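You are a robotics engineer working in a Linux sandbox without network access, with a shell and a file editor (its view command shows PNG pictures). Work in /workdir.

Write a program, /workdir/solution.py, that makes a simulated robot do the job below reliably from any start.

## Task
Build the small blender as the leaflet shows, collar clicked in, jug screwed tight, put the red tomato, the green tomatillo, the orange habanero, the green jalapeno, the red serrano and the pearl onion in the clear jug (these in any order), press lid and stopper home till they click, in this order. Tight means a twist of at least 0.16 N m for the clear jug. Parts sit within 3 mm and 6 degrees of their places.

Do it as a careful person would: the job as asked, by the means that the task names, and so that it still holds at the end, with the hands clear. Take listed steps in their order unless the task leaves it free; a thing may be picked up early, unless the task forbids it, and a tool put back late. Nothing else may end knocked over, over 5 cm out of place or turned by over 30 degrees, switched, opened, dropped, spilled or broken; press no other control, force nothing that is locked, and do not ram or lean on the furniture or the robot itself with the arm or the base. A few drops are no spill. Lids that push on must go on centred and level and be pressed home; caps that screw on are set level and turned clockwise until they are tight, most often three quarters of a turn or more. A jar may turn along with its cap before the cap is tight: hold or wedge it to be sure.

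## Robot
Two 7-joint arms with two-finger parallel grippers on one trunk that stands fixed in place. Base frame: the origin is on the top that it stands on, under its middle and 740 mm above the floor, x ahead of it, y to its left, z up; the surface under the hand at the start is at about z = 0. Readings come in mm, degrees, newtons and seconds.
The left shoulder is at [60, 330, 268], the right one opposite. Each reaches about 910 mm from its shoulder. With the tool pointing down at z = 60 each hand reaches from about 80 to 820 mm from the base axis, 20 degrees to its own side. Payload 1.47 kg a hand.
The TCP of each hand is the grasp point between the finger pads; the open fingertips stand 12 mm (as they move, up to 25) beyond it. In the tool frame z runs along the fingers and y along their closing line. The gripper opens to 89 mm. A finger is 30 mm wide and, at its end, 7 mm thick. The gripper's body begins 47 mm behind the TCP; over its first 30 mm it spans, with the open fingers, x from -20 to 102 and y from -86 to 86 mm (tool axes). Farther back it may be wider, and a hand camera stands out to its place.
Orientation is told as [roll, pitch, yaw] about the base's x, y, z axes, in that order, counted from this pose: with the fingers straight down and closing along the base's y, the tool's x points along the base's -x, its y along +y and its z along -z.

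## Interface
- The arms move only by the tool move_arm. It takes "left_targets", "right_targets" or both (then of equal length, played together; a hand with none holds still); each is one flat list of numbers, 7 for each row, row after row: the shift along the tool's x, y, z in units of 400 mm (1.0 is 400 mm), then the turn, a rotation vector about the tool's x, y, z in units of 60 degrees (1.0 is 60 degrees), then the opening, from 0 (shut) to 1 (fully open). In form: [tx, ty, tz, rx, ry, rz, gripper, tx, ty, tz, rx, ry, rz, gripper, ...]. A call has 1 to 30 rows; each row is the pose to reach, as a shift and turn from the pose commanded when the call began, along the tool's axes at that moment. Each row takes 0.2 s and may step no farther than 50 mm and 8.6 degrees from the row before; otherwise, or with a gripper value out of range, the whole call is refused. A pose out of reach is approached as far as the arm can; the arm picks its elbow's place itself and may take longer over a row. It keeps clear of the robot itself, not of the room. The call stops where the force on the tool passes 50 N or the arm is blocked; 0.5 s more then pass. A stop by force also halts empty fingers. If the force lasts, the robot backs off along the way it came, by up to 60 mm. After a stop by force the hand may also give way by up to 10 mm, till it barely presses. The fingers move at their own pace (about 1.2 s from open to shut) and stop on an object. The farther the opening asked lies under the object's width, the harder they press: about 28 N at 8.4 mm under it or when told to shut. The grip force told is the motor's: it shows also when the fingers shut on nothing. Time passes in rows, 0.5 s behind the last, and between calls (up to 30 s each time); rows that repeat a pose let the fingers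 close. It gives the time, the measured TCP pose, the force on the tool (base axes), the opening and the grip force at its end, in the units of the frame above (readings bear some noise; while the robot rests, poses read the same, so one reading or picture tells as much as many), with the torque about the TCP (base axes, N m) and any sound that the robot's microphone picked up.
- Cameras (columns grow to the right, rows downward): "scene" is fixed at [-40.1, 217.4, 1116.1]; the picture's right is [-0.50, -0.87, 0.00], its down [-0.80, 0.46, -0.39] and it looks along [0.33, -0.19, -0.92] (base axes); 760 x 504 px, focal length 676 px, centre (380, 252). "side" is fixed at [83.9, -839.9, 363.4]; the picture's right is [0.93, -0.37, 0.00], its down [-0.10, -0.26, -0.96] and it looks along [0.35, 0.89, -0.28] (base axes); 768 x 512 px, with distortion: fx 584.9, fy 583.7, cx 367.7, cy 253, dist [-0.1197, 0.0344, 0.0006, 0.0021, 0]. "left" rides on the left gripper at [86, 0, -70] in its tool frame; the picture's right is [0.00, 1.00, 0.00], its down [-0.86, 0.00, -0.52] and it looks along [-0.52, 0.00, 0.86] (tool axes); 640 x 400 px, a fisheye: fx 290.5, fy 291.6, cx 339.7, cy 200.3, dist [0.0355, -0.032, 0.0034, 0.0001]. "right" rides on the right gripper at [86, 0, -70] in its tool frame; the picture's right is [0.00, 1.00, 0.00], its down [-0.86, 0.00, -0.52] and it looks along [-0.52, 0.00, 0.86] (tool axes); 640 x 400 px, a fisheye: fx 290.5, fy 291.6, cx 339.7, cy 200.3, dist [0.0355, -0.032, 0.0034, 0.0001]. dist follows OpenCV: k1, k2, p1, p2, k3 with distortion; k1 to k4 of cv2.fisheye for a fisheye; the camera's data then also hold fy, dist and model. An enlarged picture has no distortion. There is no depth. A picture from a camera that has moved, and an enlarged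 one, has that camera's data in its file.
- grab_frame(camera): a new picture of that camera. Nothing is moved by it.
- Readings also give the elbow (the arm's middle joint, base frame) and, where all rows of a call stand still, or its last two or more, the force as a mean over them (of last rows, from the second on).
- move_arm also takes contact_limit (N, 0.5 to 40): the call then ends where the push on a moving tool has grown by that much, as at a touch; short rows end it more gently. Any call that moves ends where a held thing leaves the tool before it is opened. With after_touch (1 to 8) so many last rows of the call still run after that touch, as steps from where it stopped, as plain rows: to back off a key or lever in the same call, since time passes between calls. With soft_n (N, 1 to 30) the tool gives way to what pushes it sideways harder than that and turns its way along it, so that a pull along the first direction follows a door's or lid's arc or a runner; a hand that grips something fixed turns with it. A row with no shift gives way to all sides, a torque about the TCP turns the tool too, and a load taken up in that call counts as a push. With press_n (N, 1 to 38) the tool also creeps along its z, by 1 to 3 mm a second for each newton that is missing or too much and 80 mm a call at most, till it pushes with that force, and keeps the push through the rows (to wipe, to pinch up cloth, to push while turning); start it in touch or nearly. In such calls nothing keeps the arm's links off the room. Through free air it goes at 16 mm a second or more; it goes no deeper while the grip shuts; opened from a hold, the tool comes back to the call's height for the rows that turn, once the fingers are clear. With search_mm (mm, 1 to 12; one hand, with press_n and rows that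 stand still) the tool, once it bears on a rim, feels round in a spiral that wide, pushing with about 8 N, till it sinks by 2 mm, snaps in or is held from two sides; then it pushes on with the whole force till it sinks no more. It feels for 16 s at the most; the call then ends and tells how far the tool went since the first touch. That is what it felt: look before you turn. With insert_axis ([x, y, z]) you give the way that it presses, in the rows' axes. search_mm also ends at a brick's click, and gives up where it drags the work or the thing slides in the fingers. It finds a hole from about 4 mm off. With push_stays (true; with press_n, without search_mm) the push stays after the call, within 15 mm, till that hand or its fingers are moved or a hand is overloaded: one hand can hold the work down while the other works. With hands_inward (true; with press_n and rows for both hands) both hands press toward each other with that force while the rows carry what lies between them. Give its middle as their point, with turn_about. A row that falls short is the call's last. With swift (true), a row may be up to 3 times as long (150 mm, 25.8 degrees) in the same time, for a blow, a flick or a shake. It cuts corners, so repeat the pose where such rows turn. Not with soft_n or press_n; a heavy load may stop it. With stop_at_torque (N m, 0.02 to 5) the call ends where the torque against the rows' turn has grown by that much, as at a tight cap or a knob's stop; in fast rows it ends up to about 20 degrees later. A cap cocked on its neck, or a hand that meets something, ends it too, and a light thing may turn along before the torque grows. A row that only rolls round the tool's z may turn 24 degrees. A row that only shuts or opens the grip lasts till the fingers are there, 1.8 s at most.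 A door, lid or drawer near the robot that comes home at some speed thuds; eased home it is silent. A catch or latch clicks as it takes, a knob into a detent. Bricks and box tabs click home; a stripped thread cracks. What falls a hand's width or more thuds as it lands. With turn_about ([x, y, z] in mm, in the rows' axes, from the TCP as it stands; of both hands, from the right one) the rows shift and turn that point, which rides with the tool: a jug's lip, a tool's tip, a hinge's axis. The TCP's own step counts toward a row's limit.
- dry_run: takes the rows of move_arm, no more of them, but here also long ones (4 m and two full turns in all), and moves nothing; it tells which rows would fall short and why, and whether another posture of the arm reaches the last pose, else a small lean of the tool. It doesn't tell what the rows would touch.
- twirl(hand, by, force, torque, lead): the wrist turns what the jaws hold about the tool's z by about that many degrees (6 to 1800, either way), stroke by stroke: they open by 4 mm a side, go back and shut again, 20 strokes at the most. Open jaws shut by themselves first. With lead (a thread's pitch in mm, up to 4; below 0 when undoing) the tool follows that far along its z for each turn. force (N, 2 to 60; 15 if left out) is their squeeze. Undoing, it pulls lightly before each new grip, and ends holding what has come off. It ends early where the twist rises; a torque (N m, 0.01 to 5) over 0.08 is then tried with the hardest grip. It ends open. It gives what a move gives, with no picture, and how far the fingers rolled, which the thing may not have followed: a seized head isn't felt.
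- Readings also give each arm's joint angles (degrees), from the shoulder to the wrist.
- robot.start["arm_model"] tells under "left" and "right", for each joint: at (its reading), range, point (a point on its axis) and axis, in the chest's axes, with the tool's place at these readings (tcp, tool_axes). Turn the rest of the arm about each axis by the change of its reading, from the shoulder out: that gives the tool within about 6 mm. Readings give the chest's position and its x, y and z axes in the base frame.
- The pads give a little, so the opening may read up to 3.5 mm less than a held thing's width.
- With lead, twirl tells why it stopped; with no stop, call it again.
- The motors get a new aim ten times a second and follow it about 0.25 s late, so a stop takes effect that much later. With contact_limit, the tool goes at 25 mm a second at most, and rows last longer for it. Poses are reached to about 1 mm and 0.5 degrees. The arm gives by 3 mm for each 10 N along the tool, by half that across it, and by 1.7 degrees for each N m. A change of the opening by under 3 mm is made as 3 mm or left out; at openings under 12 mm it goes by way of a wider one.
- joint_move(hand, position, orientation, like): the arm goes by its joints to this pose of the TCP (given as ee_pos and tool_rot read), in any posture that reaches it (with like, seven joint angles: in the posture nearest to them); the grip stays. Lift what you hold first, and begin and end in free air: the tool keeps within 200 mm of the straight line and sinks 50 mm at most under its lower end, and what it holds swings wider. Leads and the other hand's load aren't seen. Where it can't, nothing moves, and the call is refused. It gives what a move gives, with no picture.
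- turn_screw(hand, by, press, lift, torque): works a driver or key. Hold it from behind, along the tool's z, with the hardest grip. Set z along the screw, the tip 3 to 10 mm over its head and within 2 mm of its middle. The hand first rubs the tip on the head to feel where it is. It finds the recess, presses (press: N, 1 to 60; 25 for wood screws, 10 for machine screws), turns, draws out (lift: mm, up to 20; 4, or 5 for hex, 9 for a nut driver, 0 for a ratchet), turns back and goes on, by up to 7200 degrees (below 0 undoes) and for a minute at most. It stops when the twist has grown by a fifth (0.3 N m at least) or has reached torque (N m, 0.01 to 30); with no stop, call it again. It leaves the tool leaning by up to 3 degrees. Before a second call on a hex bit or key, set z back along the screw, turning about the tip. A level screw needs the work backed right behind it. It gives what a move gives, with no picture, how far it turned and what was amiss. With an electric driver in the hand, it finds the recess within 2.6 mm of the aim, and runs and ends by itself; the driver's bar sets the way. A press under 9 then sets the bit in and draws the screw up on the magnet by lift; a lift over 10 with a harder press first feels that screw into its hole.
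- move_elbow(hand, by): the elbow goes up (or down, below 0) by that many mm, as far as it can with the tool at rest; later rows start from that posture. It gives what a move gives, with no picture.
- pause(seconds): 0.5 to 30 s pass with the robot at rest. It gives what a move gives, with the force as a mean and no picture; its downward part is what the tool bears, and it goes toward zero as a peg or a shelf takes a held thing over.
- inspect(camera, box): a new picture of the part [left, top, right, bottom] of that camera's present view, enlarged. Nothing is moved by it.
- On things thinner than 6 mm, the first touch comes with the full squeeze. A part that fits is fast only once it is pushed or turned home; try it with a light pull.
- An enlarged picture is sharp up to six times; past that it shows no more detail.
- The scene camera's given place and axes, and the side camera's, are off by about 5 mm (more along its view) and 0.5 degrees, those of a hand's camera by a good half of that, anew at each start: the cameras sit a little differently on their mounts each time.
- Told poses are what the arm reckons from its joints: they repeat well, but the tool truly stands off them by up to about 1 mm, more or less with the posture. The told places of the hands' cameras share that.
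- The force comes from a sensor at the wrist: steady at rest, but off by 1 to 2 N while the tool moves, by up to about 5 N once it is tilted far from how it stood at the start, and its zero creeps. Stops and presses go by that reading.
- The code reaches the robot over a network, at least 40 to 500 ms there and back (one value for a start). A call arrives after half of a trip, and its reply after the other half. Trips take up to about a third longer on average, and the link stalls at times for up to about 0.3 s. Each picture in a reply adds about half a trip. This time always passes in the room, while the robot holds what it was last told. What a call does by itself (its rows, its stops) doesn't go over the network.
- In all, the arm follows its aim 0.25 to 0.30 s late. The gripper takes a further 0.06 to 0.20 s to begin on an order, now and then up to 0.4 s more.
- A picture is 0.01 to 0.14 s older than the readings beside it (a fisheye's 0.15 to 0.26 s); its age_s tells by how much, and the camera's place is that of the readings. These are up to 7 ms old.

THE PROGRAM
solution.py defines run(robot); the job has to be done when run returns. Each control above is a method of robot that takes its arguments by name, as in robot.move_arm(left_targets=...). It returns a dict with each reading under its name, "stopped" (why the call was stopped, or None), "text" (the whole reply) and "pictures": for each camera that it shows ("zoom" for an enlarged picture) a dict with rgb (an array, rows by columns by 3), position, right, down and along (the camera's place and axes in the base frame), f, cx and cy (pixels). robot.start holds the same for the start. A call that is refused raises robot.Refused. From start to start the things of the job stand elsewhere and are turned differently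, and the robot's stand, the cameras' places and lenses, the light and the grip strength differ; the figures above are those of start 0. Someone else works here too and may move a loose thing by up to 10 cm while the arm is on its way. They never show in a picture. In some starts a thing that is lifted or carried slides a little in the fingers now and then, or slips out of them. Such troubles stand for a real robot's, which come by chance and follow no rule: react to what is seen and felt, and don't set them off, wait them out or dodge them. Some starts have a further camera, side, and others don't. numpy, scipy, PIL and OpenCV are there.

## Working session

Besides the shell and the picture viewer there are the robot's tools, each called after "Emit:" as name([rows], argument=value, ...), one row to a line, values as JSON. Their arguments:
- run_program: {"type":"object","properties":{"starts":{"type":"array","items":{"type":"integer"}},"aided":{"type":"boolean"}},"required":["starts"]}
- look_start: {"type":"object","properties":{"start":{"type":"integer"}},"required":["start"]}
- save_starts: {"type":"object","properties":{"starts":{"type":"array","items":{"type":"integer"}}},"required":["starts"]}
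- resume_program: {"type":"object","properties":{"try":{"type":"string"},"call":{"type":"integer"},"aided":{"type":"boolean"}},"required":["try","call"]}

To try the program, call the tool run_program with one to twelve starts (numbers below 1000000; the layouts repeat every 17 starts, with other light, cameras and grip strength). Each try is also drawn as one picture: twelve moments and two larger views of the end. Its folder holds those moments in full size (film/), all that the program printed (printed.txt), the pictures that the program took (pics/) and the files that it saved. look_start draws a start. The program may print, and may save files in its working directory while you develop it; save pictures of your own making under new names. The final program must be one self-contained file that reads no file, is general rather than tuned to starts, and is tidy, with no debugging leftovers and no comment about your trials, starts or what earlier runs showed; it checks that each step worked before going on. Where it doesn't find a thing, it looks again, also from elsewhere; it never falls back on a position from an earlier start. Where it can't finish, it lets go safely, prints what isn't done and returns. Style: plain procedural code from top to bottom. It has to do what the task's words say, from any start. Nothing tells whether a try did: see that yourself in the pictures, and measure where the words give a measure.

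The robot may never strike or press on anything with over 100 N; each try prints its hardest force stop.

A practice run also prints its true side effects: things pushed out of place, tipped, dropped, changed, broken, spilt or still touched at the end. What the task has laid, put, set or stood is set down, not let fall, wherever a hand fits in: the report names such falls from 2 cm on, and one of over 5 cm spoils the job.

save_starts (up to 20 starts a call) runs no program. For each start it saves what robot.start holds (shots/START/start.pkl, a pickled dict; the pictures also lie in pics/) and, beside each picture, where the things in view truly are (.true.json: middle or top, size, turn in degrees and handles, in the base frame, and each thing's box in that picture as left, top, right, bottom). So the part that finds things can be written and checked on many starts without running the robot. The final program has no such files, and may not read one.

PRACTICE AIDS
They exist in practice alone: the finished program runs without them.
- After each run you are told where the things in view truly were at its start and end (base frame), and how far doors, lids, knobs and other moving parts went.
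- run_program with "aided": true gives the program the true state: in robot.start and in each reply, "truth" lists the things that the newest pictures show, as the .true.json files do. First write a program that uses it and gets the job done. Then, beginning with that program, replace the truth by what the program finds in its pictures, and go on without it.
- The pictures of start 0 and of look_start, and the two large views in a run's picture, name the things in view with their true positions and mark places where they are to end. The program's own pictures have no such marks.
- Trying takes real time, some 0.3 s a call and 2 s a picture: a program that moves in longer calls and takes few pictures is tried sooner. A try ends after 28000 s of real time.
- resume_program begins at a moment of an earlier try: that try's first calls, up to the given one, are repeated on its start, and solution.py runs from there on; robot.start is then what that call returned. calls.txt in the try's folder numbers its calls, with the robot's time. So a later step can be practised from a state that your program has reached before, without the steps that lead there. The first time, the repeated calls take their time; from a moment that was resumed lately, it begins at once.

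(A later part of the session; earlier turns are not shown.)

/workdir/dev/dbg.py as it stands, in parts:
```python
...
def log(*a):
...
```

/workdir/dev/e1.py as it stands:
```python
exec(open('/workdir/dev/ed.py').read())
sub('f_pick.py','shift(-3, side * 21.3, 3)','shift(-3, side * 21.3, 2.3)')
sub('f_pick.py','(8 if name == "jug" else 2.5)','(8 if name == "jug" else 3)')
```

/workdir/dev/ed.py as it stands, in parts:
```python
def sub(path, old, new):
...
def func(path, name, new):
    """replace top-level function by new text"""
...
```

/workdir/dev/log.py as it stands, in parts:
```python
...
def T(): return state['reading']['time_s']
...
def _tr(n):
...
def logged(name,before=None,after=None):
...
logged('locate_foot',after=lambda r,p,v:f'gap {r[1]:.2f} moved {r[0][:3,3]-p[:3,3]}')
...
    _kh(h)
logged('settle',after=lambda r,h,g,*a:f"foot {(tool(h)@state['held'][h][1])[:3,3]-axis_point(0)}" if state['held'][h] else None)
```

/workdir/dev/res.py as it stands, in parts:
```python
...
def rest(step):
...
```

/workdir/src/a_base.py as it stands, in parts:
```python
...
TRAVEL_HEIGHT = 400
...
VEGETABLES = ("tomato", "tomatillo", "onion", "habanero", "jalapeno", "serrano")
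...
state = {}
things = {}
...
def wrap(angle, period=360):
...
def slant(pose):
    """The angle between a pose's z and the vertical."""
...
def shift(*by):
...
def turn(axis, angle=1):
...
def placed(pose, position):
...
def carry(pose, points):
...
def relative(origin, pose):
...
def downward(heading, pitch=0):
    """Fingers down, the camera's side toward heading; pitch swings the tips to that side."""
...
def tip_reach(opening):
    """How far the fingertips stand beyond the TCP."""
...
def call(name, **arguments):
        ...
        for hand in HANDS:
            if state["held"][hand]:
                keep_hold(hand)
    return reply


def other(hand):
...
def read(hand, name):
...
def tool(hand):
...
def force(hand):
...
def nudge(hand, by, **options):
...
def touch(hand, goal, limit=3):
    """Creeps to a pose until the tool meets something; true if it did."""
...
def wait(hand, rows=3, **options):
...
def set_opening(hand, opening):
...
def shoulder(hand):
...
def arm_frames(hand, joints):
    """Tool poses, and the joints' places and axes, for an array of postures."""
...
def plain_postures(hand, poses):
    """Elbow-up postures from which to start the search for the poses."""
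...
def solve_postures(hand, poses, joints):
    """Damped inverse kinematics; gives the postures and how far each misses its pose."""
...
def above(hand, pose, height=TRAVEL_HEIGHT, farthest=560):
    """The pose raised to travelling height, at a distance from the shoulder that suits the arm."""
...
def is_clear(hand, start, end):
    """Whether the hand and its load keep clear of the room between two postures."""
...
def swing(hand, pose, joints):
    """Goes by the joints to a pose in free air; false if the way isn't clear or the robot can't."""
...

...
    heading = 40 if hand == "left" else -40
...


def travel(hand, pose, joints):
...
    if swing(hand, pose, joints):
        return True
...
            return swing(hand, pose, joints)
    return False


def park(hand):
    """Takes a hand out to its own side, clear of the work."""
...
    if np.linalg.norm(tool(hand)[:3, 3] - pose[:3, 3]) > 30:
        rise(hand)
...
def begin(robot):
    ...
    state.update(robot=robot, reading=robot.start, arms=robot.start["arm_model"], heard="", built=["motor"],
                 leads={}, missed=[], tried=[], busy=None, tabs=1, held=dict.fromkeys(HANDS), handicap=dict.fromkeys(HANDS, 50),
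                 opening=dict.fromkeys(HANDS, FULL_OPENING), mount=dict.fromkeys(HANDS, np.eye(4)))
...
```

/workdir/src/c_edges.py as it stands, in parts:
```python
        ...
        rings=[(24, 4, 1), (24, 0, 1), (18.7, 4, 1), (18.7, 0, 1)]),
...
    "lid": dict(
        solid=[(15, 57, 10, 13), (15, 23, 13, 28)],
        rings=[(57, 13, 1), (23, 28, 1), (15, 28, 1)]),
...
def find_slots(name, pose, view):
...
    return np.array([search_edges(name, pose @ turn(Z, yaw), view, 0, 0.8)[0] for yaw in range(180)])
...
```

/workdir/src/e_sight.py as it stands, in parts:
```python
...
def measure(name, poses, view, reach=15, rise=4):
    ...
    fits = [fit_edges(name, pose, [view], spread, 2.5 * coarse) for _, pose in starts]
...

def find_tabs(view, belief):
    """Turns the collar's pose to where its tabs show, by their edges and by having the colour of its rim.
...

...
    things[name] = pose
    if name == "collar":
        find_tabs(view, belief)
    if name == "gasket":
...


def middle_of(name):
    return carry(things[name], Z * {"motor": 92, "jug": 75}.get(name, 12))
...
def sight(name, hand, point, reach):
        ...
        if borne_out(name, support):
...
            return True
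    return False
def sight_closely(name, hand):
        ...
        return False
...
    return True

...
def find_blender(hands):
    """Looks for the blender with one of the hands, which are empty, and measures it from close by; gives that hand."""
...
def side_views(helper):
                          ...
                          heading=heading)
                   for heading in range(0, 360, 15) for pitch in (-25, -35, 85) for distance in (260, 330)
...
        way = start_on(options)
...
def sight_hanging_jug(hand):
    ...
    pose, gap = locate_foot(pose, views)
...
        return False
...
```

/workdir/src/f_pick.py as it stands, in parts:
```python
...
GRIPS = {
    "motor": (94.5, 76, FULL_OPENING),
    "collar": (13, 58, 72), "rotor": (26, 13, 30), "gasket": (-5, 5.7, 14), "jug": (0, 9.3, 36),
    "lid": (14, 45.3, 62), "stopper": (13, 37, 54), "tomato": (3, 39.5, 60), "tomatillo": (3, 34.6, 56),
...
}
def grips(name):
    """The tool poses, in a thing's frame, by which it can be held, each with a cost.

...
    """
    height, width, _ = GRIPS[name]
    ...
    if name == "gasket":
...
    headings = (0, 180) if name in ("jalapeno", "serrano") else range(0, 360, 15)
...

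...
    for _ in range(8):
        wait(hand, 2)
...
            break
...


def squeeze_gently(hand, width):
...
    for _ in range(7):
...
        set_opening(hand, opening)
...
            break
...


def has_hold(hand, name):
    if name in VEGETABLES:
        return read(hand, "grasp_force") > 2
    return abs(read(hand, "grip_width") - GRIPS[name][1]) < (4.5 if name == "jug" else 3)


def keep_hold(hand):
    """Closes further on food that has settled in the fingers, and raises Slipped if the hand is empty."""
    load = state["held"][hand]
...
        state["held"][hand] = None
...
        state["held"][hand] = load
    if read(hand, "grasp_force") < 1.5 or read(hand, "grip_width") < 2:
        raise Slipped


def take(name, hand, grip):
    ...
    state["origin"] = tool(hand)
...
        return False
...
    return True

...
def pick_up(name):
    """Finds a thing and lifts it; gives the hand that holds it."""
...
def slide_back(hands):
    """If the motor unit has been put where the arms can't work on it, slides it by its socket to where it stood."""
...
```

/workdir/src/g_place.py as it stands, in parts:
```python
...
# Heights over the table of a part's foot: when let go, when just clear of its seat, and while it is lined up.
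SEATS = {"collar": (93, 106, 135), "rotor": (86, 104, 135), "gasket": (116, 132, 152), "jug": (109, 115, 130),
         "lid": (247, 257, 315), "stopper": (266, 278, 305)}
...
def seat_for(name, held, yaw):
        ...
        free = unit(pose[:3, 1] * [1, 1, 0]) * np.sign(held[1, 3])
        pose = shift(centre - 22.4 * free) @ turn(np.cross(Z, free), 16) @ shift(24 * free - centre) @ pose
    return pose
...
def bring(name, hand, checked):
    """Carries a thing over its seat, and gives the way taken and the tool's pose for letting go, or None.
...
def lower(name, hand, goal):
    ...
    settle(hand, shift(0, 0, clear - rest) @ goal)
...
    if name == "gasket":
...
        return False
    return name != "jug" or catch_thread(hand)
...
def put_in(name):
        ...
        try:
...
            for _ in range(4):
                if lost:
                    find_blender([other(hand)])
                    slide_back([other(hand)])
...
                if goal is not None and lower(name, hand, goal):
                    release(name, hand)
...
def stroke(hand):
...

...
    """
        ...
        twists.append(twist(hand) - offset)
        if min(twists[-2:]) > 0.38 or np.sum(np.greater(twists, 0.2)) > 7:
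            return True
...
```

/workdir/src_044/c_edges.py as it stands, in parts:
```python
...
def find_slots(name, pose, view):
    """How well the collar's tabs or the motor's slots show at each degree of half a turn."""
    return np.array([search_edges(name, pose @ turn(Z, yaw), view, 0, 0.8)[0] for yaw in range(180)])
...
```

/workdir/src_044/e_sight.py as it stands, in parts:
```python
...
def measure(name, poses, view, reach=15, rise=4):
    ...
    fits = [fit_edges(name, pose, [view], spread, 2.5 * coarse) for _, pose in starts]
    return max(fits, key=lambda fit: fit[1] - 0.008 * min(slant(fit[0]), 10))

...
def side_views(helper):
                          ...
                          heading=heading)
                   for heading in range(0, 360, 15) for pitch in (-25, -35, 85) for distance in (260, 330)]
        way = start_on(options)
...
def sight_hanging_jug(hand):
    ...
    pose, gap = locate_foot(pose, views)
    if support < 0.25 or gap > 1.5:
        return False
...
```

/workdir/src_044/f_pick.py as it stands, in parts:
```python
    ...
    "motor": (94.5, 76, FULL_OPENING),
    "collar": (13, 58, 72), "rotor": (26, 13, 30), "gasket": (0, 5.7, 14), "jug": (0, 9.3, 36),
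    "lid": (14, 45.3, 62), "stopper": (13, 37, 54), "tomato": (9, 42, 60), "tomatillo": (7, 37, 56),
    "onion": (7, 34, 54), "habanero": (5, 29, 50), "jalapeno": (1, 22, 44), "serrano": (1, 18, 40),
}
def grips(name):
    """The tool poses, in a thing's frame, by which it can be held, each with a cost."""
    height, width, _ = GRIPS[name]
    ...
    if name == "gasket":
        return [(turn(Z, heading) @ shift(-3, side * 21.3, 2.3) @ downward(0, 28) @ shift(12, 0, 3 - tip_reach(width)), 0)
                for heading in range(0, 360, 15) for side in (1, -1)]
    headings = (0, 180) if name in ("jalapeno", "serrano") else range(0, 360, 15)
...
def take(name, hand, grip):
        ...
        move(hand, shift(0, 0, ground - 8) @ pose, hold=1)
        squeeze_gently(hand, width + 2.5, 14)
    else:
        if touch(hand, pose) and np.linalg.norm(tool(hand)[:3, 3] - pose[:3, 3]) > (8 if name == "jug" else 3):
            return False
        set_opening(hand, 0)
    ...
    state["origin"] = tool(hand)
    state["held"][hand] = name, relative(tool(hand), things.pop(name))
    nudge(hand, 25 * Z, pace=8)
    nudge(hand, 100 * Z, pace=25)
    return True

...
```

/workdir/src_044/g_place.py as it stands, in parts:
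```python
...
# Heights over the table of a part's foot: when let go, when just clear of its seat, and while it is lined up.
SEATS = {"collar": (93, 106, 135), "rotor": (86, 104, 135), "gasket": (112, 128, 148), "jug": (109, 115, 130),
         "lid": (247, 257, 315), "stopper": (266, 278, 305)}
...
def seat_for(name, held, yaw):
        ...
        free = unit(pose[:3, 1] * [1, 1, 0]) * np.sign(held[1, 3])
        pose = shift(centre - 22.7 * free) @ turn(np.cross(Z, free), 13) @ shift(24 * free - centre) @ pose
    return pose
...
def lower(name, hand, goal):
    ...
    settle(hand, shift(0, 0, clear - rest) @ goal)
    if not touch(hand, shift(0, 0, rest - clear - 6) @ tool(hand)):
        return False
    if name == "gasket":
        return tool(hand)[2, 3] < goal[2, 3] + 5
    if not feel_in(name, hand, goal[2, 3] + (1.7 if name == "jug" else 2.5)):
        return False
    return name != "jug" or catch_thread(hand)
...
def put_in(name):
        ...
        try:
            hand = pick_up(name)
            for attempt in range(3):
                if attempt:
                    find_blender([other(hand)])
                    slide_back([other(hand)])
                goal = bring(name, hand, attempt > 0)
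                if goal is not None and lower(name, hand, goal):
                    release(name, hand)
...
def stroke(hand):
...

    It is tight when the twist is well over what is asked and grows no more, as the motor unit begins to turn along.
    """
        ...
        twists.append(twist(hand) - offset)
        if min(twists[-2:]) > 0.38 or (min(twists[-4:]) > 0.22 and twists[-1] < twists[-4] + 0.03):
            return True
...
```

```bash
cd /workdir && diff -r src src_044 && cat > dev/e25.py <<'E'
exec(open('/workdir/dev/ed.py').read())
# ---- travel by way of the parking place
func('a_base.py','travel','''
def parking_place(hand):
    heading = 40 if hand == "left" else -40
    return placed(downward(heading), shoulder(hand) + carry(turn(Z, heading), [310, 0, 130]))


def travel(hand, pose, joints):
    """Swings to a pose, if need be by way of one that is higher and nearer to the shoulder, or of the parking place."""
    if swing(hand, pose, joints):
        return True
    postures = read(hand, "joint angles") + np.outer((0.5, 0.2, 0.8), joints - read(hand, "joint angles"))
    vias = [above(hand, via, TRAVEL_HEIGHT + 50, 330) for via in arm_frames(hand, postures)[0]]
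    vias = np.array([*vias, parking_place(hand)])
    postures = np.vstack([postures, plain_postures(hand, vias[-1:])])
    for via, posture, miss in zip(vias, *solve_postures(hand, vias, postures)):
        if miss < 1.5 and is_clear(hand, posture, joints) and swing(hand, via, posture):
            return swing(hand, pose, joints)
    return False
''')
sub('a_base.py','''    heading = 40 if hand == "left" else -40
    pose = placed(downward(heading), shoulder(hand) + carry(turn(Z, heading), [310, 0, 130]))
    if np''','''    pose = parking_place(hand)
    if np''')
# ---- ribs
sub('c_edges.py','''    "lid": dict(
        solid=[(15, 57''','''    "ribs": dict(solid=[(18.7, 24, 0, 4)], lines=[((x, -26, 0), (x, 26, 0), 1) for x in (-14, -8, 8, 14)]),
    "lid": dict(
        solid=[(15, 57''')
sub('c_edges.py','''"""How well the collar's tabs or the motor's slots show at each degree of half a turn."""''','''"""How well a pair of tabs, slots or ribs shows at each degree of half a turn."""''')
sub('e_sight.py','''    return max(fits, key=lambda fit: fit[1] - 0.008 * min(slant(fit[0]), 10))''','''    return max(fits, key=lambda fit: fit[1] - 0.008 * min(slant(fit[0]), 20 if name == "gasket" else 10))''')
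sub('e_sight.py','''def middle_of(name):''','''def note_pose(name, pose, view, belief):
    """Notes where a part lies, turned to the collar's tabs or to the ribs on which the gasket may rest."""
    things[name] = pose
    if name == "collar":
        find_tabs(view, belief)
    if name == "gasket":
        scores = ndimage.gaussian_filter1d(find_slots("ribs", pose, view), 7, mode="wrap")
        things[name] = pose @ turn(Z, scores.argmax())


def middle_of(name):''')
sub('e_sight.py','''            things[name] = pose
            if name == "collar":
                find_tabs(view, 1)
            return True''','''            note_pose(name, pose, view, 1)
            return True''')
sub('e_sight.py','''    things[name] = pose
    if name == "collar":
        find_tabs(view, state["tabs"])
    return True''','''    note_pose(name, pose, view, state["tabs"])
    return True''')
sub('a_base.py','''leads={}, missed=[], tried=[], busy=None,''','''leads={}, missed=[], tried=[], busy=None, tabs=1,''')
# ---- side views
sub('e_sight.py','''                   for heading in range(0, 360, 15) for pitch in (-25, -35, 85) for distance in (260, 330)]''',
'''                   for heading in range(0, 360, 15) for pitch in (-25, -35, 85) for distance in (260, 330)
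                   if all(abs(wrap(heading - seen, 180)) > 35 for seen in headings)]''')
sub('e_sight.py','''    if support < 0.25 or gap > 1.5:''','''    if support < 0.25 or gap > 3 or np.linalg.norm((pose - guess)[:3, 3]) > 30:''')
# ---- grips
sub('f_pick.py','''"gasket": (0, 5.7, 14)''','''"gasket": (-5, 5.7, 14)''')
sub('f_pick.py','''"tomato": (9, 42, 60), "tomatillo": (7, 37, 56),
    "onion": (7, 34, 54), "habanero": (5, 29, 50), "jalapeno": (1, 22, 44), "serrano": (1, 18, 40),''','''"tomato": (3, 39.5, 60), "tomatillo": (3, 34.6, 56),
    "onion": (3, 33, 54), "habanero": (2, 27.3, 50), "jalapeno": (1, 19.6, 44), "serrano": (1, 14.6, 40),''')
sub('f_pick.py','''        return [(turn(Z, heading) @ shift(-3, side * 21.3, 2.3) @ downward(0, 28) @ shift(12, 0, 3 - tip_reach(width)), 0)
                for heading in range(0, 360, 15) for side in (1, -1)]''','''        on_ribs = things[name][2, 3] > 11
        return [(turn(Z, heading) @ shift(0, side * 21.3, height) @ downward(0, pitch) @ shift(15, 0, -tip_reach(width)),
                 (45 - pitch) / 5 + 20 * (on_ribs and heading % 180 > 0))
                for heading in range(0, 360, 20) for side in (1, -1) for pitch in (35, 45)]''')
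sub('f_pick.py','''    """The tool poses, in a thing's frame, by which it can be held, each with a cost."""''','''    """The tool poses, in a thing's frame, by which it can be held, each with a cost.

    The jug is pinched by its rim, the gasket by its wall with the fingers' corners down between the ribs.
    """''')
func('f_pick.py','squeeze_gently','''
def steady_grip(hand):
    """Waits until the fingers are at rest, and gives their force."""
    readings = []
    for _ in range(8):
        wait(hand, 2)
        readings.append((read(hand, "grip_width"), read(hand, "grasp_force")))
        if len(readings) > 2 and all(np.ptp(readings[-3:], axis=0) < (0.7, 1.5)):
            break
    return np.mean(readings[-3:], axis=0)[1]


def squeeze_gently(hand, width):
    """Closes on soft food of about that width until it is just held; a step under 3 mm needs a run-up."""
    opening = width + 1.5
    for _ in range(7):
        if state["opening"][hand] - opening < 3.1:
            set_opening(hand, opening + 5)
        set_opening(hand, opening)
        pressure = steady_grip(hand)
        if pressure > 3.3:
            break
        opening -= 3.2 if pressure < 0.7 and opening > width else max(0.5, (5 - pressure) / 2.5)
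''')
func('f_pick.py','has_hold','''
def has_hold(hand, name):
    if name in VEGETABLES:
        return read(hand, "grasp_force") > 2
    return abs(read(hand, "grip_width") - GRIPS[name][1]) < (4.5 if name == "jug" else 3)
''')
func('f_pick.py','keep_hold','''
def keep_hold(hand):
    """Closes further on food that has settled in the fingers, and raises Slipped if the hand is empty."""
    load = state["held"][hand]
    if load[0] in VEGETABLES and read(hand, "grasp_force") < 1.5:
        state["held"][hand] = None
        set_opening(hand, state["opening"][hand] - 3.1)
        state["held"][hand] = load
    if read(hand, "grasp_force") < 1.5 or read(hand, "grip_width") < 2:
        raise Slipped
''')
sub('f_pick.py','''        squeeze_gently(hand, width + 2.5, 14)
    else:
        if touch(hand, pose) and np.linalg.norm(tool(hand)[:3, 3] - pose[:3, 3]) > (8 if name == "jug" else 3):
            return False''','''        squeeze_gently(hand, width)
    else:
        if touch(hand, pose) and np.linalg.norm((tool(hand) - pose)[:3, 3]) > {"jug": 8, "gasket": 6.3}.get(name, 3):
            return False''')
sub('f_pick.py','''    state["held"][hand] = name, relative(tool(hand), things.pop(name))
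    nudge(hand, 25 * Z, pace=8)
    nudge(hand, 100 * Z, pace=25)
    return True''','''    if not (nudge(hand, 15 * Z, pace=5) and has_hold(hand, name)):
        touch(hand, state["origin"])
        return False
    state["held"][hand] = name, relative(state["origin"], things.pop(name))
    nudge(hand, 110 * Z, pace=20)
    return True''')
# ---- gasket seat, retries
sub('g_place.py','''"gasket": (112, 128, 148)''','''"gasket": (116, 132, 152)''')
sub('g_place.py','''turn(np.cross(Z, free), 13) @ shift(24 * free - centre)''','''turn(np.cross(Z, free), 16) @ shift(24 * free - centre)''')
sub('g_place.py','''        pose = shift(centre - 22.7 * free)''','''        pose = shift(centre - 22.4 * free)''')
sub('g_place.py','''    if not touch(hand, shift(0, 0, rest - clear - 6) @ tool(hand)):
        return False
    if name == "gasket":
        return tool(hand)[2, 3] < goal[2, 3] + 5
    if not feel_in(name, hand, goal[2, 3] + (1.7 if name == "jug" else 2.5)):
        return False''','''    touched = touch(hand, shift(0, 0, rest - clear - 6) @ tool(hand))
    if name == "gasket":
        return tool(hand)[2, 3] < goal[2, 3] + 10
    if not (touched and feel_in(name, hand, goal[2, 3] + (1.7 if name == "jug" else 2.5))):
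        return False''')
sub('g_place.py','''            hand = pick_up(name)
            for attempt in range(3):
                if attempt:
                    find_blender([other(hand)])
                    slide_back([other(hand)])
                goal = bring(name, hand, attempt > 0)
                if goal''','''            hand, lost = pick_up(name), False
            for _ in range(4):
                if lost:
                    find_blender([other(hand)])
                    slide_back([other(hand)])
                goal = bring(name, hand, lost)
                lost = goal is None
                if goal''')
sub('g_place.py','''    It is tight when the twist is well over what is asked and grows no more, as the motor unit begins to turn along.''','''    It is tight when the twist is far over what is asked, or has been well over it for a good part of the stroke.''')
sub('g_place.py','''(min(twists[-4:]) > 0.22 and twists[-1] < twists[-4] + 0.03):''','''np.sum(np.greater(twists, 0.2)) > 7:''')
s=open('/workdir/dev/log.py').read()
s=s.replace('''logged('squeeze_gently',after=lambda r,h,w,n:None if n>10 else f"TIGHTEN {w:.1f} -> {read(h,'grip_width')} f {read(h,'grasp_force')}")''','''logged('steady_grip',before=lambda h:RAW.__setitem__('_t',(T(),)),after=lambda r,h:f"asked {state['opening'][h]:.1f} -> {read(h,'grip_width')} f {r:.1f} in {T()-RAW['_t'][0]:.1f}s")
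_kh=keep_hold
def keep_hold(h):
    if read(h,'grasp_force')<1.5: log(f"{T():6.0f}  LOOSE",state['held'][h][0],read(h,'grip_width'),read(h,'grasp_force'),_tr(state['held'][h][0]))
    _kh(h)''')
open('/workdir/dev/log.py','w').write(s)
E
python3 dev/e25.py && ./mk.sh log && sed -n '/^def put_in/,/^def sight_gasket/p' src/g_place.py
```

```text
def put_in(name):
    """Takes a thing to its place in the blender and lets go of it there; gives the hand, still at that place."""
    for _ in range(5):
        try:
            hand, lost = pick_up(name), False
            for _ in range(4):
                if lost:
                    find_blender([other(hand)])
                    slide_back([other(hand)])
                goal = bring(name, hand, lost)
                lost = goal is None
                if goal is not None and lower(name, hand, goal):
                    release(name, hand)
                    return hand
            put_back(hand)
        except Slipped:
            hand = next(hand for hand in HANDS if state["held"][hand])
            fall = (tool(hand) @ state["held"][hand][1])[:2, 3]
            if name in VEGETABLES and np.linalg.norm(fall - axis_point(0)[:2]) < 25:
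                release(name, hand)
                return hand
            state["leads"][name] = [np.array([*place, 20]) for place in (fall, state["origin"][:2, 3])]
            back_off(name, hand)
    raise Trouble(f"the {name} didn't get into its place")


def sight_gasket(hand):
```

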